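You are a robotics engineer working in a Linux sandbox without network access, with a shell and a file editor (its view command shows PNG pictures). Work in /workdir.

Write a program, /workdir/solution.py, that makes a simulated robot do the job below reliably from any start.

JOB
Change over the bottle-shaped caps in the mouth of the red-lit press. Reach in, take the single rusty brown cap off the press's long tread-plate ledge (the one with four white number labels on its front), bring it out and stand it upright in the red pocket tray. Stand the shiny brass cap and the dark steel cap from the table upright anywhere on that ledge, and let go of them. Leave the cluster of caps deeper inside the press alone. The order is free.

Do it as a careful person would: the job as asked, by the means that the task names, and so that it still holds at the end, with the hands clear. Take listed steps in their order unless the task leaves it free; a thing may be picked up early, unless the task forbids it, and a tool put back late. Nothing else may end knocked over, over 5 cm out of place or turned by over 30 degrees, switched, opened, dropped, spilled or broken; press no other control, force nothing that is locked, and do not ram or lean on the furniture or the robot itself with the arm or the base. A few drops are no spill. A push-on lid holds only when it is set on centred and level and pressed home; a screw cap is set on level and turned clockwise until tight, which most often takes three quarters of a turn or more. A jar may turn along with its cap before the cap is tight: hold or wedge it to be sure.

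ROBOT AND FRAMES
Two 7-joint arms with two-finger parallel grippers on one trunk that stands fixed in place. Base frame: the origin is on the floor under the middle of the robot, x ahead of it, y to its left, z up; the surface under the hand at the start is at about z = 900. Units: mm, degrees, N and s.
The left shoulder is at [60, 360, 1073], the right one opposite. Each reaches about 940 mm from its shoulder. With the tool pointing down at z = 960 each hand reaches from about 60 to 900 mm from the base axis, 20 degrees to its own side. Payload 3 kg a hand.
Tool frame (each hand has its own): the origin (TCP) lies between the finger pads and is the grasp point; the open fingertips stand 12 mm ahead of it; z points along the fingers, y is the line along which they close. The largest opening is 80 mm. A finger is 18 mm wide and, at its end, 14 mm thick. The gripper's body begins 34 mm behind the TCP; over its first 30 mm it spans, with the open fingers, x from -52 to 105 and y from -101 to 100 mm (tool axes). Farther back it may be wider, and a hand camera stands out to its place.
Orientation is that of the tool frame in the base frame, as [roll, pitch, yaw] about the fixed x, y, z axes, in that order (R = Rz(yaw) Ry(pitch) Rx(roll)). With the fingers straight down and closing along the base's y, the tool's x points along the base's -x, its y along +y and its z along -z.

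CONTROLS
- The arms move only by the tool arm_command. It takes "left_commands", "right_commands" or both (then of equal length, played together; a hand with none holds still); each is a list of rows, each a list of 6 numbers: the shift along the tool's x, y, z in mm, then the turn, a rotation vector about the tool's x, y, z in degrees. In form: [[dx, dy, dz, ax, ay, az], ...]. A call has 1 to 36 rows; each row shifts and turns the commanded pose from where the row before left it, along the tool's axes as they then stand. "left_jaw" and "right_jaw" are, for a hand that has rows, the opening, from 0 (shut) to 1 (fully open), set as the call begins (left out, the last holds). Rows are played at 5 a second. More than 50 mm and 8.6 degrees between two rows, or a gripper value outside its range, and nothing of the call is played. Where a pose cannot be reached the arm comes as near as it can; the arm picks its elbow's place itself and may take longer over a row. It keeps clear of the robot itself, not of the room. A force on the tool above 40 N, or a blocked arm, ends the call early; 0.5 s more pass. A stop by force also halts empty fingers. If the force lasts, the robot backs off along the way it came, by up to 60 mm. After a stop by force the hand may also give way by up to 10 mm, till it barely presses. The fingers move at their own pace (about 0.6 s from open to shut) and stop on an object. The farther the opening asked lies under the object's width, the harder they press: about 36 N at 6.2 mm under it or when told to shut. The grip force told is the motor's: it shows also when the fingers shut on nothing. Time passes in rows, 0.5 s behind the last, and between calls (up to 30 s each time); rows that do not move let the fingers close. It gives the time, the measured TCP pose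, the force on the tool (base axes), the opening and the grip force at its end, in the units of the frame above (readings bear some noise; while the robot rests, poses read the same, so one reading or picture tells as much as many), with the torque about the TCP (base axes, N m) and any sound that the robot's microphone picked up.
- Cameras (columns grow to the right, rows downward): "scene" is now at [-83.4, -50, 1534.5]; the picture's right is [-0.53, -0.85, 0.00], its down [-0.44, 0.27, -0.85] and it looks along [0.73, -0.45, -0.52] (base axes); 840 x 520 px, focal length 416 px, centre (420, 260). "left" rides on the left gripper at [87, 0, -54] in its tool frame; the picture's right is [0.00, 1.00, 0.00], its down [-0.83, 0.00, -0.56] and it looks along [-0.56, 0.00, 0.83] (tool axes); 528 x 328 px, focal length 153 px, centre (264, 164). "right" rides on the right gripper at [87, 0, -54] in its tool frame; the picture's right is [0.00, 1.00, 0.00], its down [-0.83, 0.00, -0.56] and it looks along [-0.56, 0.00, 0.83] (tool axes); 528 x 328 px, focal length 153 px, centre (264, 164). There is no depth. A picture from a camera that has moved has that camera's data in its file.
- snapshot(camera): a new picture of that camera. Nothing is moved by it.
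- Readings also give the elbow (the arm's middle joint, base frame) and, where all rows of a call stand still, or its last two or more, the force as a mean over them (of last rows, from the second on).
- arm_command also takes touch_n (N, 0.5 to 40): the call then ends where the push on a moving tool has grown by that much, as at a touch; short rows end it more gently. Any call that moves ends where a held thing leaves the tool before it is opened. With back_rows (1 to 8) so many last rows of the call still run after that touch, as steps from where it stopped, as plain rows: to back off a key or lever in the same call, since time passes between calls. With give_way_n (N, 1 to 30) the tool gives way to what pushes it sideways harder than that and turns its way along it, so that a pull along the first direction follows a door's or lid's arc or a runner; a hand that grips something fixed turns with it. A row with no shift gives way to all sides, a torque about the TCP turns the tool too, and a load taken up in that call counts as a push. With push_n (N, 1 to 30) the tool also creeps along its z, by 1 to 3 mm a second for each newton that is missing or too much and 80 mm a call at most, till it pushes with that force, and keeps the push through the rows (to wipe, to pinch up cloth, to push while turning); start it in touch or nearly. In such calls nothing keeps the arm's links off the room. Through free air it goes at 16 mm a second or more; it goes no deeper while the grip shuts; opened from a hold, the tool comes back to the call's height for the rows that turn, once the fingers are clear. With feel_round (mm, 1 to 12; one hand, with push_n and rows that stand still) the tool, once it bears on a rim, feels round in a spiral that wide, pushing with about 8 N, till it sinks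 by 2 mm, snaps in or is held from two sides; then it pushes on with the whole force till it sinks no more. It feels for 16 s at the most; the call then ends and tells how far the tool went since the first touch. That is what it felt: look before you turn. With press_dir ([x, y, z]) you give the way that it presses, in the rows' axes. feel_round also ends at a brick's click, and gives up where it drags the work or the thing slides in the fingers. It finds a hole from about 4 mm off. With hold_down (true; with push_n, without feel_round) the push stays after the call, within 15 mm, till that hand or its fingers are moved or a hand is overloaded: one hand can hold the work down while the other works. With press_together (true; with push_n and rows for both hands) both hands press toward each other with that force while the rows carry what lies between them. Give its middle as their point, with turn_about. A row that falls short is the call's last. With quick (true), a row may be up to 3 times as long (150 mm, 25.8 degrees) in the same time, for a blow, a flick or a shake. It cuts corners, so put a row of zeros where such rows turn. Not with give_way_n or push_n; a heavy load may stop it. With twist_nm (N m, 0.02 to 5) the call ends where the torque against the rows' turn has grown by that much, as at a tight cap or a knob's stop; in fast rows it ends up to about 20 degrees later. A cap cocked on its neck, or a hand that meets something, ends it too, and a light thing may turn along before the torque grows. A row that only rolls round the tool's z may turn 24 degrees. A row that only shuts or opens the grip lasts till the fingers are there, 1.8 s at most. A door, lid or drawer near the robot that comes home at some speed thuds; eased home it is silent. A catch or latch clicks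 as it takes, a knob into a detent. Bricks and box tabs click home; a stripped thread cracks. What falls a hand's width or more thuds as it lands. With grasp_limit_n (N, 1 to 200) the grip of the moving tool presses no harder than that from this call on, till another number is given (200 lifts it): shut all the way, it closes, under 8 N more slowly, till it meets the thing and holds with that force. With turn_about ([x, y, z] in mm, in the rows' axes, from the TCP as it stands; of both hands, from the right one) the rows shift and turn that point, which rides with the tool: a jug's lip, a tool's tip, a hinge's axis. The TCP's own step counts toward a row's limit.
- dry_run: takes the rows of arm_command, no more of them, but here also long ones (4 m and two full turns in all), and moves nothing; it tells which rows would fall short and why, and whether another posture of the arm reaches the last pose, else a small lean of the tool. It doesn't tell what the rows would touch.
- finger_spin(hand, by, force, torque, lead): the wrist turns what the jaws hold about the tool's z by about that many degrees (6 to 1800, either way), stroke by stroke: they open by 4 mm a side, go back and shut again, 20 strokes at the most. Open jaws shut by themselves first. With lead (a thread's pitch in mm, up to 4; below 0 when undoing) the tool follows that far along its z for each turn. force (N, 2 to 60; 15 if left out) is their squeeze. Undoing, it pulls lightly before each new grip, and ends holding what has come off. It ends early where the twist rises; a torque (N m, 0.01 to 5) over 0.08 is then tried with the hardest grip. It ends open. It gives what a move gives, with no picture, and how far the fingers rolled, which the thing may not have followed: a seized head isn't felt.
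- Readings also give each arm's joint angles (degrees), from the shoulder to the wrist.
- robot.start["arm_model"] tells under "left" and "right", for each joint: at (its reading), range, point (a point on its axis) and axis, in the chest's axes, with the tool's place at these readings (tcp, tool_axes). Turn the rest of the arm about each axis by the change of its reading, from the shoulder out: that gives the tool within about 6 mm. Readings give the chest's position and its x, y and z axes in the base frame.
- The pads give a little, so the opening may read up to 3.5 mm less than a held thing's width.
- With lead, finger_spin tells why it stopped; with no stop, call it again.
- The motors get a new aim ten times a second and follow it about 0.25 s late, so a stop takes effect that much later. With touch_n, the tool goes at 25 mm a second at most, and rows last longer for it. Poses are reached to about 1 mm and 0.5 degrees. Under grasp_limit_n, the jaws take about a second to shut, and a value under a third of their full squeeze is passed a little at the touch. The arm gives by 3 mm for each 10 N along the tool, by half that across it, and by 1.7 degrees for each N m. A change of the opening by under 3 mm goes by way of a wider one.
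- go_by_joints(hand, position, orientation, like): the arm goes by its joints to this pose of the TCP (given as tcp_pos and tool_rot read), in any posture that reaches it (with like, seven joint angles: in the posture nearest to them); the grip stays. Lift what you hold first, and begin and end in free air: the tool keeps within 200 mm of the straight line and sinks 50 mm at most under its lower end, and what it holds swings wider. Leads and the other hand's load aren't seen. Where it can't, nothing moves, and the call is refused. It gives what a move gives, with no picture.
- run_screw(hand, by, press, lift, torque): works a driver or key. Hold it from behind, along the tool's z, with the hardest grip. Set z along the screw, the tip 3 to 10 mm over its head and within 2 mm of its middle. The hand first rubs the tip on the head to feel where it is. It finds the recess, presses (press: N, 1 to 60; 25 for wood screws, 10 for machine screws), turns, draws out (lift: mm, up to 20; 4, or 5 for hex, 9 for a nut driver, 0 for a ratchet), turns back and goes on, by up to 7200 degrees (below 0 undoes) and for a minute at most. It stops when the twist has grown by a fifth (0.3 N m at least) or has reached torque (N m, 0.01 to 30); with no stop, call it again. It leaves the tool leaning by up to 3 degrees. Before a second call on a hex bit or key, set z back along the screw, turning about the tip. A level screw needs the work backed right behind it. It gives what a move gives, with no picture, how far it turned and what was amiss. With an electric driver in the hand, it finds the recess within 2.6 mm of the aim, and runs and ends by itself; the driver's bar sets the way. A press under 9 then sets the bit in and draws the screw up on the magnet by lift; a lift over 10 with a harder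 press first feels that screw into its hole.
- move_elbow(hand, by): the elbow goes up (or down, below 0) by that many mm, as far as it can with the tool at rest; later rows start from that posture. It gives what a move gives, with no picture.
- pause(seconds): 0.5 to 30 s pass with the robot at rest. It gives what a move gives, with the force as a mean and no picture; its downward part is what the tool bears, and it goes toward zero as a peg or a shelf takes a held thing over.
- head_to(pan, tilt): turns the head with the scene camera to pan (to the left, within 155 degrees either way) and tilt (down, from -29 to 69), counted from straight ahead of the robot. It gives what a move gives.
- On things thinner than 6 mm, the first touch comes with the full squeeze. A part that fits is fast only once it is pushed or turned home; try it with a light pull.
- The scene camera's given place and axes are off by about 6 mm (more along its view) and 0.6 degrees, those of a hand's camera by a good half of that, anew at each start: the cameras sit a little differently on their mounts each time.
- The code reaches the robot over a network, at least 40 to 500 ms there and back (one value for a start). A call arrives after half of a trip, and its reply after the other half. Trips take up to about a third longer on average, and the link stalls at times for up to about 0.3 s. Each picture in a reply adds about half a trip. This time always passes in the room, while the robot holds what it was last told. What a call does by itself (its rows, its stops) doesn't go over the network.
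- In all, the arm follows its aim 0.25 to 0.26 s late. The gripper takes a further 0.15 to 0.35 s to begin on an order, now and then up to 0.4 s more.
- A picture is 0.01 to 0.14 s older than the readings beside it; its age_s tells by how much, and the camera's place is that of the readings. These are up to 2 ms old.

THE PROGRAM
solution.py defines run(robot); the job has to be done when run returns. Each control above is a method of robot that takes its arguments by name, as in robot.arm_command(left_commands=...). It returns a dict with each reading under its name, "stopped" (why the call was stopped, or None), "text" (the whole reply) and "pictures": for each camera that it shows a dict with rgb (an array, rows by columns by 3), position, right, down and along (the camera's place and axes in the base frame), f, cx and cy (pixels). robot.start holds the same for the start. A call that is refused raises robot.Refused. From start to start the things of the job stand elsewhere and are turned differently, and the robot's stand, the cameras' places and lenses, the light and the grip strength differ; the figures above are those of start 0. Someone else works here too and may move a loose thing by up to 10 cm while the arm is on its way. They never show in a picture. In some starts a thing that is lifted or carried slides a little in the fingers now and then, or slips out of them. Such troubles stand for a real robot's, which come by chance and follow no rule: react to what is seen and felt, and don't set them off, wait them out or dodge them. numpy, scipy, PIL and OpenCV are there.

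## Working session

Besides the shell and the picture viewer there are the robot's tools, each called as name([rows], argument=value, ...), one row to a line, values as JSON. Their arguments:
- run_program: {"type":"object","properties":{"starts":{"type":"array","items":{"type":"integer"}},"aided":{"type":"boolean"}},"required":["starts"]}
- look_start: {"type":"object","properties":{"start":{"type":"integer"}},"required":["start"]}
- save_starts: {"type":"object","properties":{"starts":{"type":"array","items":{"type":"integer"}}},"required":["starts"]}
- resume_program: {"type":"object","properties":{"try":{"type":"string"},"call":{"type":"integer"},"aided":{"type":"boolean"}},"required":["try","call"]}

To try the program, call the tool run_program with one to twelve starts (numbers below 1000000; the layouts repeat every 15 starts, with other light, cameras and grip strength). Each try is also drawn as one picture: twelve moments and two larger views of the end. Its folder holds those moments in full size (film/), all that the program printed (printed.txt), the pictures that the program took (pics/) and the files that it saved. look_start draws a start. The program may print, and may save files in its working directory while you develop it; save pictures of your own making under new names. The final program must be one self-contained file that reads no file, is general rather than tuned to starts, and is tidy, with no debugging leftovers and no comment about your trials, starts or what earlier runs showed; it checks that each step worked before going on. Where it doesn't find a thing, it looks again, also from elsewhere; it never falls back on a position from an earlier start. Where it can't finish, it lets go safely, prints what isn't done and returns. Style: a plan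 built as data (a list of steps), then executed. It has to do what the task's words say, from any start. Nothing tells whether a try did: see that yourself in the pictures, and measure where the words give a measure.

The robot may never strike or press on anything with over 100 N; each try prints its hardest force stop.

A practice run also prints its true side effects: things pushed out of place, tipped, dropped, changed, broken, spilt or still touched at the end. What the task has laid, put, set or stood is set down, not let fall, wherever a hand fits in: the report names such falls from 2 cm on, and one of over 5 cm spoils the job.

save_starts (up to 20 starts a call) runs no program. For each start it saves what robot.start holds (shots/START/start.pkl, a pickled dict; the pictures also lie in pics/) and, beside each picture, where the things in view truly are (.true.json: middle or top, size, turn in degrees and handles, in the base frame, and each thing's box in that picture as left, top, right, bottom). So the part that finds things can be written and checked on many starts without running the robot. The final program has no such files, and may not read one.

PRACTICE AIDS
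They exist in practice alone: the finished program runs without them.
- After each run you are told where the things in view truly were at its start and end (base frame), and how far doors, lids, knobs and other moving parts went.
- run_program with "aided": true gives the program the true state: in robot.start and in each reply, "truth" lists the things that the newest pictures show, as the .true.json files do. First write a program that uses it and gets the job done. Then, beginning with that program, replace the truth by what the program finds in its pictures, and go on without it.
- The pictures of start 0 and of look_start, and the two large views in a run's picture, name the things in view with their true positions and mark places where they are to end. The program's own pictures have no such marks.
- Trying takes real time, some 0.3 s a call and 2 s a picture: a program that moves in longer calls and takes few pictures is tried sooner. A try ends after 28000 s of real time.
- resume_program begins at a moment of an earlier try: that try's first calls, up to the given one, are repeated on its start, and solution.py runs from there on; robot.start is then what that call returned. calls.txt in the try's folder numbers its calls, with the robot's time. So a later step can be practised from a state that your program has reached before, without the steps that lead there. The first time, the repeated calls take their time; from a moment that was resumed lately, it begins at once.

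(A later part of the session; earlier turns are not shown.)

```bash
cd /workdir/dev; cat src/40_job.py
```

```text
# ---------------------------------------------------------------- the cell

KINDS = {"rusty": "in the tray", "brass": "on the ledge", "steel": "on the ledge"}


class Cell:
    """Where things were last seen."""
    UPRIGHT_BONUS = 0.07

    def __init__(self, tray, ledge):
        self.tray, self.ledge = tray, ledge
        self.caps = {}
        self.clutter = Clutter(tray.origin)

    def spaces(self):
        return [table_space(self.ledge), ledge_space(self.ledge)]

    def caps_but(self, but):
        return [cap for kind, cap in self.caps.items() if kind != but]

    def obstacles(self, but):
        tray = Box.within(self.tray, (*-TRAY_HALF, 0), (*TRAY_HALF, TRAY_HEIGHT))
        return furniture(self.ledge) + [tray, self.clutter] + self.caps_but(but)

    def best_cap(self, view, kind, least, near=None):
        """The likeliest pose of a cap in a view, if it agrees well enough with the picture; else None."""
        found = resting_caps(view, kind, TABLE_Z, table_space(self.ledge))
        if view.camera.origin[2] > LEDGE_Z + CAP_HEIGHT:
            found += [(cap, agreement) for cap, agreement in resting_caps(view, kind, LEDGE_Z, ledge_space(self.ledge))
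                      if abs(self.ledge.into(cap.middle)[0]) < LEDGE_HALF[0] + 8]
        found = [(agreement + self.UPRIGHT_BONUS * cap.upright, cap) for cap, agreement in found
                 if agreement > least and view.shows([cap.middle])[0]
                 and all(other.distance(cap.middle) > 8 for other in start_buttons(self.ledge) + self.caps_but(kind))
                 and (near is None or np.linalg.norm(cap.middle - near) < 150)]
        return max(found, key=itemgetter(0), default=(0, None))[1]

    def notice(self, view, but=None):
        """Takes note of the green things, and of caps that are new or have been moved."""
        self.clutter.update(view)
        for kind in KINDS:
            cap = None if kind == but else self.best_cap(view, kind, 0.74)
            if cap is None:
                continue
            if self.ledge.into(cap.middle)[0] > -GLOW_REACH and (kind == "steel" or kind in self.caps):
                continue    # in the red glow, the steel cap and the rusty one look alike
            well_seen = unit(view.camera.origin - cap.middle)[2] > 0.55 and view.shows([cap.foot, cap.top]).all()
            if kind not in self.caps or (well_seen and np.linalg.norm(cap.middle - self.caps[kind].middle) > 45):
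                self.caps[kind] = cap

    def pockets(self):
        return self.tray.out_of([(x, y, POCKET_Z - TABLE_Z) for x, y in POCKETS])

    def in_place(self, kind):
        cap = self.caps[kind]
        if kind == "rusty":
            offsets = self.pockets() - cap.foot
            return cap.upright and np.hypot(*offsets[:, :2].T).min() < 12 and abs(offsets[0, 2]) < 12
        return cap.upright and (np.abs(self.ledge.into(cap.foot)) < [*LEDGE_HALF - 8, 12]).all()

    def nearest_cap(self, spot, but):
        return min((np.linalg.norm(spot - cap.middle) for cap in self.caps_but(but)), default=np.inf)

    def pocket_spots(self, but):
        """The pockets, as (place, penalty); the best leave room to pick up the other caps."""
        return [(spot, 0.15 * max(260 - self.nearest_cap(spot, but), 0)) for spot in self.pockets()]

    def ledge_spots(self, but, near):
        """Places on the ledge with room for the hand, as (place, penalty)."""
        spots = self.ledge.out_of([(-22, y, 0) for y in range(-400, 401, 25)])
        return [(spot, 0.02 * abs(spot[1] - near[1])) for spot in spots if self.nearest_cap(spot, but) > 140]

    def table_spots(self, but, near):
        """The best few places on the table with room around them, as (place, penalty)."""
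        spots = self.ledge.out_of(list(product(range(-560, -240, 40), range(-560, 400, 40), [TABLE_Z - LEDGE_Z])))
        free = room(self.obstacles(but)[1:], spots + 15 * UP)
        penalties = 0.3 * np.maximum(130 - free, 0) + 0.05 * np.linalg.norm((spots - near) * LEVEL, axis=1)
        return [(spots[k], penalties[k]) for k in np.argsort(penalties)[:16] if free[k] > 60]

    def lookouts(self, offset):
        """Views (target, azimuth, dip, distance) that together show the ledge, the table, and what is under the ledge."""
        table = TABLE_Z - LEDGE_Z
        rows = [(-20, 0, (-330, -50, 230), (0, 75, 260)),
                (-500, table, (-480, -200, 80, 330), (180, 88, 330)),
                (-250, table, (-550, -250, 50, 300), (0, 70, 380)),
                (-50, table, (-450, -180, 90), (0, 45, 300))]
        return [(self.ledge.out_of([x, y + offset, z]), *aim) for x, z, ys, aim in rows for y in ys]


# ----------------------------------------------------------------- the job

class Job:
    """The robot at work. Each public method is a step of the plan and raises Setback if it fails."""
    HEAD_AIMS = [(0, 30), (30, 30), (-15, 30), (15, 40), (-30, 35), (40, 25), (-10, 45), (-55, 35), (55, 35)]
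    TRAY_VIEWS = [(180, 88, 330), (110, 85, 210), (250, 85, 210), (180, 65, 190)]
    POCKET_TRIES = (0.0, 2.5, -2.5, 5.0, -5.0)
    EASY_REACH = 820.0

    def __init__(self, robot):
        self.robot = robot
        self.hands = [Hand(robot, side) for side in ("left", "right")]
        self.hand, self.idle = self.hands
        self.main = None        # the hand on the side of the tray
        self.cell = None
        self.kind = None        # the cap that is being worked on
        self.held = None        # its pose in the tool frame, while it is gripped
        self.misses = 0         # how often it has failed to come to rest from this grip
        self.retreat = None     # the free pose at which the present route began
        self.doubt = False      # whether it may have moved since it was seen
        self.checked = set()    # the caps that were seen in their places after the last grip
        self.search_offsets = cycle((0, 100, -100))

    # ---- moving and looking

    def _planner(self, on_tool, but, extra=()):
        robot = self.idle.arm.as_boxes(self.idle.joints) + [hand.arm.pedestal() for hand in self.hands]
        return Planner(self.hand.arm, on_tool, self.cell.obstacles(but) + robot + list(extra))

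    def _go(self, offers, opening=OPEN):
        """Goes to the beginning of the best of some (route, penalty), and returns that route."""
        planner = self._planner(hand_balls(opening), self.kind)
        traveller = self._planner(hand_balls(OPEN, self.held), self.kind if self.held else None, self.cell.spaces())
        for margin, most in ((35, 12), (15, 24)):
            for route, posture in islice(planner.choices(offers, self.hand.joints), most):
                way = traveller.way(self.hand.joints, posture, margin)
                if way:
                    self.retreat = None
                    if all(self.hand.swing(q) for q in way):
                        self.retreat = route[0]
                        return route
        raise Unreachable("the arm finds no way there")

    def _choose_hand(self, cap):
        """The main hand does the work, unless a cap is far from it and nearer to the other one."""
        spans = {hand: np.linalg.norm(cap.middle - hand.arm.shoulder) for hand in self.hands}
        if self.hand is (self.main if spans[self.main] < self.EASY_REACH else min(spans, key=spans.get)):
            return
        self._go([([self.hand.parking], 0)])
        self.hand, self.idle, self.retreat = self.idle, self.hand, None
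        if not self.hand.lens:
            view = self._look_from(view_routes(self.hand.home, 180, 88, 330))
            self.hand.lens = {"grey": table_grey(view, self.hand.home)}

    def _look(self):
        self.hand.rest()
        picture = self.robot.snapshot(camera=self.hand.side)["pictures"][self.hand.side]
        view = View(picture, self.hand.width, **self.hand.lens)
        view.mark_press(self.cell.ledge)
        return view

    def _look_from(self, offers):
        self._go(offers)
        view = self._look()
        if self.hand.lens:
            self.cell.notice(view, but=self.kind)
        return view

    def _head_views(self):
        for pan, tilt in self.HEAD_AIMS:
            self.robot.head_to(pan=pan, tilt=tilt)
            yield View(self.robot.snapshot(camera="scene")["pictures"]["scene"])

    def _see_tray(self, view):
        tray = find_tray(view, self.cell.tray)
        if tray is None:
            raise Setback("the tray is not where it was")
        self.cell.tray = tray

    # ---- steps that get to know the cell

    def find_places(self):
        for hand in self.hands:
            hand.glide(hand.parking, 40)
        tray = ledge = None
        for view in chain([View(self.robot.start["pictures"]["scene"])], self._head_views()):
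            tray = tray or spot_tray(view)
            ledge = ledge or match_ledge(view, (650, 1150), (-900, 1100), len(LABELS))
            if tray and ledge:
                self.hand, self.idle = sorted(self.hands, key=lambda hand: np.linalg.norm(hand.home - tray.origin))
                self.main, self.cell = self.hand, Cell(tray, ledge)
                return
        raise Setback("the tray or the ledge is not to be seen")

    def calibrate_camera(self):
        sightings = []
        for aim in self.TRAY_VIEWS * 3:
            view = self._look_from(view_routes(self.cell.tray.origin, *aim))
            tray = find_tray(view, self.cell.tray)
            if tray is None:
                continue
            self.cell.tray = tray
            sightings = sightings[1 - len(self.TRAY_VIEWS):] + [(view, tray)]
            if len(sightings) < len(self.TRAY_VIEWS):
                continue
            mount, tray, misfit = calibrate(sightings)
            if misfit < 0.3:
                widest = max((view for view, _ in sightings), key=lambda view: view.camera.origin[2])
                widest.grey = table_grey(widest, tray.origin)
                self.hand.lens = {"mount": mount, "grey": widest.grey}
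                self.cell.tray = tray
                self.cell.notice(widest)
                return
        raise Setback("the views of the tray do not agree")

    def measure_ledge(self):
        shoulder = self.cell.ledge.into(self.hand.arm.shoulder)[1]
        for offset in (0, 150, -150):
            target = self.cell.ledge.out_of([-20, np.clip(shoulder + offset, -270, 270), 0])
            ledge = find_ledge(self._look_from(view_routes(target, 0, 50, 330, 20)), self.cell.ledge)
            if ledge is not None:
                self.cell.ledge = ledge
                return
        raise Setback("the labels of the ledge are not to be seen")

    # ---- finding a cap

    def _close_views(self, cap, dip):
        return close_view_routes(cap.middle, self.cell.obstacles(self.kind), 0, dip)

    def _inspect(self, near):
        """A cap's pose from two close views, or None if it is not there."""
        self._choose_hand(near)
        first = self._look_from(self._close_views(near, 85))
        near = self.cell.best_cap(first, self.kind, 0.5, near.middle)
        if near is None:
            return None
        sight = unit(first.camera.origin - near.middle)
        second = self._look_from([(route, penalty) for route, penalty in self._close_views(near, 50)
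                                  if 0.5 < unit(route[0].out_of(HAND_CAMERA.origin) - near.middle) @ sight < 0.85])
        cap, agreement = cap_from_views([first, second], self.kind, near)
        return settled(cap) if agreement > 0.56 else None

    def _search(self, near):
        """Looks over the table and the ledge, beginning near a place."""
        lookouts = self.cell.lookouts(next(self.search_offsets))
        for aim in sorted(lookouts, key=lambda aim: np.linalg.norm(aim[0] - near)):
            with suppress(Unreachable):
                rough = self.cell.best_cap(self._look_from(view_routes(*aim)), self.kind, 0.62)
                cap = rough and self._inspect(rough)
                if cap:
                    return cap
        raise Setback("it is nowhere to be seen")

    def _locate(self):
        """Makes sure that the pose of the cap is known well enough to plan a grasp."""
        cap = self.cell.caps.get(self.kind)
        if cap is None or self.doubt or not cap.upright:
            near = self.hand.pose.origin if cap is None else cap.middle
            self.cell.caps.pop(self.kind, None)
            self.cell.caps[self.kind] = (cap and self._inspect(cap)) or self._search(near)
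        self.doubt = False

    def _still_there(self, view, cap):
        """A cap as it is seen now, if it is about where and how it was; else the new sighting is noted."""
        if cap.upright:
            seen = self.cell.best_cap(view, self.kind, 0.55, cap.middle)
        else:
            seen, agreement = fit_cap([Patch(view, self.kind, cap.middle)], cap, SLIDES_AND_SWIVELS)
            seen = seen if agreement > 0.6 else None
        if seen is not None:
            self.cell.caps[self.kind] = seen
            if seen.axis @ cap.axis > 0.95 and np.linalg.norm((seen.foot - cap.foot) * LEVEL) < 15:
                return cap.shifted((seen.foot - cap.foot) * LEVEL)
        raise Setback("the cap is not where it was")

    # ---- handling a cap

    def _close_on_standing(self, cap, grasp):
        """Goes round an upright cap, centres on it by its bore and grips it; returns its pose in the hand."""
        self.hand.glide(grasp, 15)
        top = find_top(self._look(), cap, 10)
        if top is None:
            raise Setback("the cap does not stand between the fingers")
        self.hand.glide(grasp.shifted(top - cap.top), 5)
        self.hand.grip()
        return cap.shifted(top - cap.top).into(self.hand.pose)

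    def _close_on_lying(self, cap, grasp, opening):
        """Feels its way round a lying cap and grips it; returns its pose in the hand."""
        self.hand.set_jaw(opening)
        self.hand.glide(grasp.shifted(45 * unit(self.hand.pose.origin - grasp.origin)), 15)
        if self.hand.creep(grasp, 3.0) and np.linalg.norm(self.hand.pose.origin - grasp.origin) > 5:
            raise Setback("the fingers met something beside the cap")
        self.hand.grip()
        return squared(cap.into(self.hand.pose))

    def _go_to_grasp(self, cap):
        """Goes to where the best grasp of a cap begins; returns its route, and the opening that it needs."""
        if cap.upright:
            return self._go(grasp_routes(standing_grasps(cap))), OPEN
        for skew, opening in LYING_OPENINGS.items():
            with suppress(Unreachable):
                return self._go(grasp_routes(lying_grasps(cap, self.kind, skew, opening)), opening), opening
        raise Unreachable("the fingers cannot get round the cap")

    def _pick(self):
        cap = self.cell.caps[self.kind]
        self._choose_hand(cap)
        (hover, grasp, lifted, clear), opening = self._go_to_grasp(cap)
        view = self._look()
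        self.cell.notice(view, but=self.kind)
        seen = self._still_there(view, cap)
        aim = grasp.shifted(seen.foot - cap.foot)
        self.checked.clear()
        self.misses = 0
        try:
            self.held = self._close_on_standing(seen, aim) if cap.upright else self._close_on_lying(seen, aim, opening)
        except Setback:
            self.hand.set_jaw(opening)
            self.hand.glide(hover)
            raise
        gripped = self.hand.pose
        self.hand.glide(gripped.shifted(lifted.origin - grasp.origin), 15)
        if self._caught_by_neck():
            self.hand.creep(gripped)
            self._release()
            raise Slip("the cap slid down to its neck, and was set back")
        self.hand.glide(clear)
        self._check_hold()

    def _nudge(self):
        """Pushes a lying cap out of a place where the fingers cannot get round it."""
        cap = self.cell.caps[self.kind]
        obstacles = self.cell.obstacles(self.kind) + brinks(self.cell.ledge)
        hover, beside, pushed, clear = self._go(nudge_routes(cap, obstacles, self.hand.home), SHUT)
        seen = self._still_there(self._look(), cap)
        self.doubt = True
        self.hand.set_jaw(SHUT)
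        if not self.hand.creep(beside.shifted(seen.foot - cap.foot), 5.0):
            self.hand.creep(pushed.shifted(seen.foot - cap.foot), 5.0, touch=8.0)
            self.cell.caps[self.kind] = seen.shifted((self.hand.pose.origin - beside.origin) * LEVEL)
            hover = backed(self.hand.pose).shifted(clear.origin - backed(pushed).origin)
        self.hand.glide(hover)
        self.hand.set_jaw(OPEN)

    def _caught_by_neck(self):
        """Tells whether the cap has newly dropped in the fingers, so that they pinch its neck."""
        dropped = self.hand.width < 1.5 * CAP_RADIUS and grip_height(self.held) < 62
        if dropped:
            self.held = self.held.shifted((grip_height(self.held) - NECK_GRIP_HEIGHT) * self.held.axis)
        return dropped

    def _check_hold(self):
        """Looks at how the cap sits in the fingers, and returns that view."""
        view = self._look()
        self._caught_by_neck()
        if 20 < standing_tilt(self.held) < 80:
            self.held = held_cap(view, self.kind, self.hand.pose, self.held) or self.held
        return view

    def _hover(self, offers, tray_matters=False):
        """Carries the cap to just above where it is to be set down; returns the pose for that."""
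        near, above, pose = self._go(offers)
        before = self.held
        view = self._check_hold()
        self.cell.notice(view, but=self.kind)
        if tray_matters:
            was = self.cell.tray.origin
            self._see_tray(view)
            if np.linalg.norm(self.cell.tray.origin - was) > 8:
                raise Setback("the tray has been moved")
        if self.held.axis @ before.axis < 0.997 or np.linalg.norm(self.held.foot - before.foot) > 8:
            raise Slip("the cap slid in the fingers")
        self.hand.glide(above)
        return pose

    def _touch_down(self, level, slack):
        """Lowers the cap till it touches; tells whether that was within so many mm of a level."""
        def height():
            cap = self.held.out_of(self.hand.pose)
            return min(cap.foot[2], cap.top[2]) - CAP_RADIUS * np.hypot(*cap.axis[:2]) - level

        self._caught_by_neck()
        touched = self.hand.creep(self.hand.pose.shifted(-(height() + slack + 6) * UP))
        self._caught_by_neck()
        return touched and abs(height()) < slack

    def _release(self):
        """Lets go and draws back; a cap that should stand is looked at."""
        cap = settled(self.held.out_of(self.hand.pose))
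        self.cell.caps[self.kind], self.held = cap, None
        self.hand.set_jaw(OPEN)
        self.hand.glide(backed(self.hand.pose))
        if cap.upright:
            self._still_there(self._look(), cap)

    def _put_in_tray(self):
        pose = self._hover(standing_routes(self.held, self.cell.pocket_spots(self.kind)), tray_matters=True)
        for offset in self.POCKET_TRIES:
            self._see_tray(self._check_hold())
            foot = self.held.out_of(self.hand.pose).foot
            shift = min((self.cell.pockets() - foot) * LEVEL, key=np.linalg.norm)
            above = self.hand.pose.shifted(shift + offset * unit(pose.axes[:, 2] * LEVEL))
            self.hand.glide(above, 5)
            if self._touch_down(POCKET_Z, 10):
                self._see_tray(self._look())
                self.cell.caps[self.kind] = self.held.out_of(self.hand.pose)
                if self.cell.in_place(self.kind):
                    return self._release()
            self.hand.glide(above, 10)
        self.misses += 1
        raise Setback("the cap does not go into a pocket")

    def _put_on_level(self, level, offers):
        self._hover(offers)
        above = self.hand.pose
        if not self._touch_down(level, 16):
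            self.hand.glide(above, 10)
            self.misses += 1
            raise Setback("the cap did not come to rest where it should")
        self._release()

    def _put_on_ledge(self):
        spots = self.cell.ledge_spots(self.kind, self.hand.arm.shoulder)
        self._put_on_level(LEDGE_Z, standing_routes(self.held, spots, range(-40, 41, 10)))

    def _put_on_table(self):
        """Stands the cap on the table, or else lays it there, to be gripped anew."""
        spots = self.cell.table_spots(self.kind, (self.hand.home + self.main.home) / 2)
        if regrips_needed(self.held, self.kind) < 2 and self.misses < 2:
            with suppress(Unreachable):
                return self._put_on_level(TABLE_Z, standing_routes(self.held, spots))
        self._put_on_level(TABLE_Z, laying_routes(self.held, spots))

    def _put(self):
        if regrips_needed(self.held, self.kind) == 0 and not self.misses:
            with suppress(Unreachable):
                if self.kind != "rusty":
                    return self._put_on_ledge()
                if self.hand is self.main:
                    return self._put_in_tray()
        self._put_on_table()

    # ---- steps that do the work

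    def move_cap(self, kind):
        self.kind = kind
        for _ in range(9):
            if self.held is not None:
                self._put()
                continue
            self._locate()
            if self.cell.in_place(kind):
                return
            try:
                self._pick()
            except Unreachable:
                if self.cell.caps[kind].upright:
                    raise
                self._nudge()
        raise Setback("it takes too many grips")

    def check_cap(self, kind):
        """Looks at a cap once more, and puts it right if need be."""
        if kind in self.checked:
            return
        self.kind = kind
        if self.held is None and not self.doubt and kind in self.cell.caps and self.cell.in_place(kind):
            self._choose_hand(self.cell.caps[kind])
            view = self._look_from(self._close_views(self.cell.caps[kind], 70))
            if kind == "rusty":
                self._see_tray(view)
            self._still_there(view, self.cell.caps[kind])
        self.move_cap(kind)
        self.checked.add(kind)

    def clear_hand(self):
        self.kind = None
        self._go(view_routes(self.hand.home, 180, 88, 400))

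    def recover(self):
        """Gets ready to try a step again."""
        if not self.hand.holding:
            if self.held is not None:
                self.held = None
                self.cell.caps.pop(self.kind, None)
            self.hand.gripping = False
            if self.retreat is not None:
                with suppress(Setback):
                    self.hand.glide(self.retreat)
            self.hand.set_jaw(OPEN)
        self.doubt = self.held is None

    def let_go(self):
        """Sets down what the hand still holds."""
        if self.held is not None:
            with suppress(Setback):
                self._put_on_table()
        if self.held is not None:
            with suppress(Setback):
                self.hand.creep(self.hand.pose.shifted((TABLE_Z - self.hand.pose.origin[2]) * UP))
                self._release()
        self.recover()
        self.doubt = False


def settled(cap):
    """A cap that nearly stands or lies on the table or on the ledge does so exactly."""
    if cap.upright:
        axis, height, within = UP, CAP_HEIGHT / 2, 12
    elif abs(cap.axis[2]) < 0.2:
        axis, height, within = unit(cap.axis * LEVEL), CAP_RADIUS, 7
    else:
        return cap
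    sinks = np.array([TABLE_Z, LEDGE_Z]) + height - cap.middle[2]
    sink = next(iter(sinks[np.abs(sinks) < within]), 0)
    return Cap.around(cap.middle + sink * UP, axis)


# ---------------------------------------------------------------- the plan

@dataclass
class Step:
    what: str
    action: Callable
    arguments: tuple = ()
    tries: int = 5
    vital: bool = False


MOST_SLIPS = 20
MOVES = [Step(f"stand the {kind} cap {KINDS[kind]}", Job.move_cap, (kind,)) for kind in ("rusty", "steel", "brass")]
CHECKS = [Step(f"check the {kind} cap", Job.check_cap, (kind,), tries=3) for kind in ("brass", "steel", "rusty")]
PLAN = [
    Step("find the tray and the ledge", Job.find_places, tries=2, vital=True),
    Step("calibrate the hand's camera on the tray", Job.calibrate_camera, tries=3, vital=True),
    Step("measure the ledge", Job.measure_ledge, tries=2, vital=True),
    *MOVES,
    *CHECKS,
    *CHECKS,    # these look again only if a cap had to be put right in between
    Step("take the hand clear", Job.clear_hand, tries=2),
]


def carry_out(job, step):
    """Tries a step till it works; tells whether it did."""
    failures = slips = 0
    while failures < step.tries and slips < MOST_SLIPS:
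        try:
            step.action(job, *step.arguments)
            return True
        except Setback as setback:
            print(f"{step.what}: {setback}")
            slips += isinstance(setback, Slip)
            failures += not isinstance(setback, Slip)
            job.recover()
    job.let_go()
    return False


def run(robot):
    job = Job(robot)
    for step in PLAN:
        if not carry_out(job, step) and step.vital:
            break
    undone = [f"the {kind} cap is not known to stand {place}" for kind, place in KINDS.items() if kind not in job.checked]
    print("Not done: " + "; ".join(undone) if undone else "All three caps stand in their places.")
```

```bash
cd /workdir/dev; cat src/38_routes.py src/32_ledge.py; cat rp.py; cat devwrap.py; cat ed.py
```

```text
# ------------------------------------------------------------------ routes
# Each function offers routes to choose from, as (list of tool poses, penalty).

GRIP_HEIGHT = 45.0
NECK_GRIP_HEIGHT = 82.0
TILT_PENALTIES = {45: 0, 50: 1, 55: 3, 60: 6, 38: 12, 28: 50}
LYING_OPENINGS = {0: 54.0, 15: 62.0, 25: 70.0, 35: OPEN, 45: OPEN}    # by the skew of the fingers to the cap
LIFT = 42.0


def backed(pose):
    """Drawn back along the fingers: clear of a cap, and with the camera above it."""
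    return pose.shifted(-100 * pose.axes[:, 2] + 10 * UP)


def raised(pose):
    """Drawn back, and so high that a held cap passes over standing ones."""
    return backed(pose).shifted(30 * UP)


def ducked(pose):
    """Drawn back almost level, so as to come out from under the ledge."""
    return pose.shifted(-170 * heading(azimuth_of(pose.axes[:, 2])) + 30 * UP)


def viewing(target, azimuth, dip, distance):
    """The tool pose from which the camera looks at a target, and sees it above the fingers."""
    axes = tilted(azimuth, 112 - dip)
    eye = target - distance * (np.cos(np.radians(dip)) * heading(azimuth) - np.sin(np.radians(dip)) * UP)
    return Pose(eye - axes @ HAND_CAMERA.origin, axes)


def view_routes(target, azimuth, dip, distance, spread=40):
    return [([viewing(target, azimuth + turn, dip - flatter, distance)], 0.4 * abs(turn) + 0.8 * flatter)
            for turn in np.linspace(-spread, spread, 9) for flatter in (0, 10, 20)]


def close_view_routes(target, obstacles, azimuth, dip):
    """Views from all round that have a free line of sight; those from an azimuth and a dip are best."""
    offers = []
    for turn, slope, distance in product(range(-180, 180, 20), (85, 70, 60, 50, 40, 30), (210, 290)):
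        pose = viewing(target, azimuth + turn, slope, distance)
        sight = target + np.linspace(0.25, 1, 12)[:, None] * (pose.out_of(HAND_CAMERA.origin) - target)
        if room(obstacles, sight).min() > 15:
            offers.append(([pose], 0.1 * abs(turn) + 0.8 * abs(slope - dip) + 0.2 * distance))
    return offers


def grip_height(held):
    return -held.foot @ held.axis


def standing_tilt(held):
    """The tilt of the tool at which a held cap is upright."""
    return np.degrees(np.arctan2(held.axis[0], -held.axis[2]))


def regrips_needed(held, kind):
    """0 if a cap so held can go to its place; 1 if it has to be stood on the table first; 2 if laid there."""
    room_below = ((OPEN_HAND[:, :3] - held.foot) @ held.axis - OPEN_HAND[:, 3]).min()
    if room_below < 7:
        return 2
    tilt = standing_tilt(held)
    camera_above, camera_below = 33 < tilt < 66 and room_below > 21, -50 < tilt < -33
    if kind == "rusty":     # it goes into a pocket only if it sits firmly and the camera sees its top
        return 0 if camera_above and grip_height(held) < 60 else 1
    return 0 if camera_above or camera_below else 1


def fits_in_hand(held, opening):
    """Tells whether a cap so placed clears the palm, and the fingers as they go round it."""
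    heights, radii = CAP_PROFILE
    nearest_palm = (held.foot[2] + heights * held.axis[2] - radii * np.hypot(*held.axis[:2])).min()
    pad_edges = np.array(list(product((-9, 9), (-opening / 2, opening / 2), range(-30, 13, 6))))
    return nearest_palm > -31 and held.distance(pad_edges).min() > 3


def squared(held):
    """A cap turns square to the fingers as they close on it."""
    axis = unit(held.axis * (1, 0, 1))
    return Cap((held.foot + grip_height(held) * (held.axis - axis)) * (1, 0, 1), axis)


def standing_grasps(cap):
    """Tool poses round an upright cap, as (pose, penalty)."""
    return [(Pose(cap.foot + GRIP_HEIGHT * cap.axis, tilted(azimuth, tilt)), penalty)
            for azimuth, (tilt, penalty) in product(range(0, 360, 10), TILT_PENALTIES.items())]


def lying_grasps(cap, kind, skew, opening):
    """Tool poses round a lying cap, askew to it by so many degrees, as (pose, penalty)."""
    grasps = []
    turns = {way + side * skew for way in (0, 180) for side in (-1, 1)}
    tilts = range(-20, 61, 8) if skew else range(-28, 61, 4)
    for turn, tilt, height, above in product(sorted(turns), tilts, (49, 38, 26, 14), (1, 5)):
        grasp = Pose(cap.foot + height * cap.axis + above * UP, tilted(azimuth_of(cap.axis) + turn, tilt))
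        held = cap.into(grasp)
        if fits_in_hand(held, opening) and (not skew or 20 < height < 45):
            regrips = regrips_needed(squared(held), kind)
            grasps.append((grasp, 45 * regrips + 0.3 * abs(tilt) * (regrips == 2) + 2.5 * above + 9 * (height < 20)))
    return grasps


def grasp_routes(grasps):
    """Ways to pick a cap up with one of some (pose, penalty): hover, grasp, lift, draw back."""
    high = [([backed(grasp), grasp, grasp.shifted(LIFT * UP), raised(grasp)], penalty) for grasp, penalty in grasps]
    low = [([ducked(grasp), grasp, grasp.shifted(12 * UP), ducked(grasp)], penalty + 70)
           for grasp, penalty in grasps if grasp.axes[2, 0] > 0.45]
    return high + low


def nudge_routes(cap, obstacles, toward):
    """Ways to push a lying cap into the open with shut fingers: hover, beside it, pushed, drawn back."""
    routes = []
    outline = cap.foot + np.outer((10, 30, 50), cap.axis) + 5 * UP
    across = heading(azimuth_of(cap.axis) + 90)
    for turn, length in product((0, 90, 180, 270), (35, 60, 90, 130)):
        azimuth = azimuth_of(cap.axis) + turn
        push = length * heading(azimuth)
        passing = room(obstacles, outline + np.linspace(0, 1, 8)[:, None, None] * push).min(1)
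        if passing.min() < min(passing[0] - 3, CAP_RADIUS):
            continue
        finger_room = room(obstacles, cap.middle + push + np.outer((-35, 35), across) + 15 * UP).min()
        penalty = 0.1 * length + 2 * max(30 - finger_room, 0) + 0.1 * np.linalg.norm(cap.middle + push - toward)
        beside = cap.middle + 2 * UP - (22 + (CAP_RADIUS if turn % 180 else CAP_HEIGHT / 2)) * heading(azimuth)
        for lean, tilt in [(0, 0), (0, 20), (0, 45), (180, 0), (180, -20), (90, 0), (90, 35), (-90, 0), (-90, 35)]:
            start = Pose(beside, tilted(azimuth + lean, tilt))
            end = start.shifted(push + 8 * heading(azimuth))
            routes.append(([backed(start), start, end, backed(end.shifted(-15 * heading(azimuth)))], penalty))
    return routes


def setting_route(pose):
    """The way to set a cap down: draw near, hover, set down."""
    return [raised(pose), pose.shifted(LIFT * UP), pose]


def standing_routes(held, spots, azimuths=range(0, 360, 15)):
    """Ways to stand a held cap on one of some (place, penalty), with the fingers pointing toward an azimuth."""
    tilt = standing_tilt(held)
    turns = [tilted(azimuth + 180 * (tilt < 0), tilt) for azimuth in azimuths]
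    return [(setting_route(Pose(spot - axes @ held.foot, axes)), penalty) for spot, penalty in spots for axes in turns]


def laying_routes(held, spots):
    """Ways to lay a held cap on one of some (place, penalty); it is best picked up with its neck toward the press."""
    turns = [tilted(azimuth, standing_tilt(held) % 180 - 90) for azimuth in range(0, 360, 20)]
    return [(setting_route(Pose(spot + CAP_RADIUS * UP - axes @ held.middle, axes)),
             penalty + 0.4 * abs(azimuth_of(axes @ held.axis))) for spot, penalty in spots for axes in turns]


# ------------------------------------------------------------------- ledge

LABELS = np.array([(-75.0, y, -17.5) for y in (447.0, 152.0, -127.0, -414.0)])
LABEL_HALF = np.array([0.0, 63.5, 27.5])


def whiteness(view):
    """Brightness, with the writing on the labels wiped out."""
    return np.log(cv2.morphologyEx(blur(view.rgb.min(-1), 0.6), cv2.MORPH_CLOSE, np.ones((5, 5))) + 8)


def match_ledge(view, x_range, y_range, least_labels):
    """The ledge's rough pose from the row of white labels on its front, or None."""
    white = whiteness(view) * view.clear
    inside = [(0, y, z) for y in (-50, 0, 50) for z in (-15, 15)]
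    beside = [(0, y, z) for y in (-77, 77) for z in (-15, 15)]
    probes = LABELS[:, None] + np.array(inside + beside)
    x, y = np.meshgrid(np.arange(*x_range, 10.0), np.arange(*y_range, 10.0))
    origins = np.column_stack([x.ravel(), y.ravel(), np.full(x.size, LEDGE_Z)])
    height_errors = (0,) if view.mount.any() else (-14, -7, 0, 7, 14)
    best = (0, None)
    for yaw, rise in product(np.arange(-15, 16, 3.0), height_errors):
        values = sample(white, view.project(origins[:, None, None] + probes @ about_z(yaw).T + rise * UP))
        contrast = np.clip(values[..., :6].min(-1) - values[..., 6:].mean(-1), 0, 0.7) * (values.min(-1) > 1)
        score = contrast.sum(1) * ((contrast > 0.3).sum(1) >= least_labels)
        if score.max() > best[0]:
            best = (score.max(), Pose.level(*origins[np.argmax(score)], yaw))
    return best[1]


def find_ledge(view, near):
    """The ledge's exact pose in a hand picture, or None."""
    x, y, _ = near.origin
    ledge = match_ledge(view, (x - 100, x + 100), (y - 100, y + 100), 2)
    if ledge is None:
        return None
    white = whiteness(view)

    def edge(pixels, normals):
        return np.abs(sample(white, pixels + normals) - sample(white, pixels - normals))

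    flat, directions = rectangle((0, 0), LABEL_HALF[1:], 0, 10, 8)
    points = (LABELS[:, None] + np.roll(flat, 1, 1)).reshape(-1, 3)
    directions = np.tile(np.roll(directions, 1, 1), (len(LABELS), 1))
    for reach in (5, 3):
        pixels, normals, found = trace_lines(view, edge, ledge.out_of(points), directions @ ledge.axes.T, reach)
        traced = points[found], pixels[found], normals[found]
        ledge = refit(view, ledge, traced)
    return ledge if np.sum(np.abs(line_errors(view, ledge, traced)) < 1.5) > 30 else None


exec(open('/workdir/dev/off.py').read())
class Stop(BaseException): pass
class Fake:
    class Refused(Exception): pass
    def __init__(s,start,calls,upto): s.start,s.calls,s.upto,s.n=start,calls,upto,0
    def __getattr__(s,name):
        def call(**kw):
            if s.n>=s.upto or s.n>=len(s.calls): raise Stop()
            c=s.calls[s.n]; s.n+=1
            if c[0]!=name: print('DIVERGED at',s.n,name,c[0]); raise Stop()
            if c[2]=='refused': raise s.Refused()
            return c[2]
        return call
def loadcalls(d): return pickle.load(open('/workdir/runs/'+d+'/calls.pkl','rb'))
def replay(d,upto,own=False):
    """replays first upto calls; returns job, frames at the stop"""
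    start,calls=loadcalls(d)
    r=Fake(start,calls,upto)
    fn=run
    if own:
        g={'__name__':'sol'}; import types; m=types.ModuleType('sol'); sys.modules['sol']=m
        exec(compile(open('/workdir/runs/'+d+'/solution.py').read(),'sol','exec'),m.__dict__); fn=m._run
    try: fn(r)
    except Stop as e:
        tb=e.__traceback__; fr={}
        while tb: fr[tb.tb_frame.f_code.co_name]=tb.tb_frame.f_locals; tb=tb.tb_next
        return [v for k,v in fr.items() if 'job' in v][0]['job'],fr
def snaps(d):
    """(call number, stack, entry for mkview/toolpose/truecaps)"""
    start,calls=loadcalls(d); last=start; out=[]
    for n,(name,kw,o,st) in enumerate(calls,1):
        if o=='refused': continue
        if 'right_tcp_pos' in o: last=o
        if name=='snapshot': out.append((n,st,dict(pictures=o['pictures'],readings=last,truth=o.get('truth',[]))))
    return out


# ---- development wrapper: records every call
import pickle as _pickle, time as _time, traceback as _tb
_run = run
class _Proxy:
    def __init__(s, robot): s.r = robot; s.start = robot.start; s.Refused = robot.Refused; s.calls = []; s.log = open('log.txt', 'w'); s.clock = 0
    def __getattr__(s, name):
        def call(**kw):
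            import sys
            f = sys._getframe(1); st = []
            while f and len(st) < 7: st.append(f.f_code.co_name); f = f.f_back
            try: o = getattr(s.r, name)(**kw)
            except s.r.Refused as e:
                s.calls.append((name, kw, 'refused', st)); print(len(s.calls), name, 'REFUSED', e, file=s.log, flush=True); raise
            s.calls.append((name, kw, o, st)); s.clock = o.get('clock', s.clock)
            side = kw.get('hand') or kw.get('camera') or ('left' if 'left_commands' in kw else 'right')
            print(len(s.calls), s.clock, name, '<'.join(x for x in st if x not in ('play', 'run', 'carry_out', '<genexpr>', '<module>')), o.get(side + '_tcp_pos', ''), o.get(side + '_grip_width', ''), o.get('stopped') or '', file=s.log, flush=True)
            return o
        return call
def run(robot):
    p = _Proxy(robot); t = _time.process_time()
    if robot.start.get('clock', 0) > 1:     # resumed: bring the arms to a start posture
        base = _pickle.load(open('/workdir/shots/0/start.pkl', 'rb'))
        for side in ('right', 'left'):
            if robot.start[side + '_tcp_pos'][2] < 1400:
                o = robot.go_by_joints(hand=side, position=[330, -420 if side == 'right' else 420, 1400], orientation=[180, 0, 180], like=[4, -33, -7, 101, -4, 112, -3])
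        p.start = {**base, **o, **robot.snapshot(camera='scene')}
    try: _run(p)
    finally:
        _pickle.dump((p.start, p.calls), open('calls.pkl', 'wb')); print('cpu', round(_time.process_time() - t), 'clock', p.clock)
def edit(p,*pairs):
    p='/workdir/dev/src/'+p; s=open(p).read()
    for a,b in pairs:
        assert s.count(a)==1,(p,a,s.count(a))
        s=s.replace(a,b)
    open(p,'w').write(s)
```

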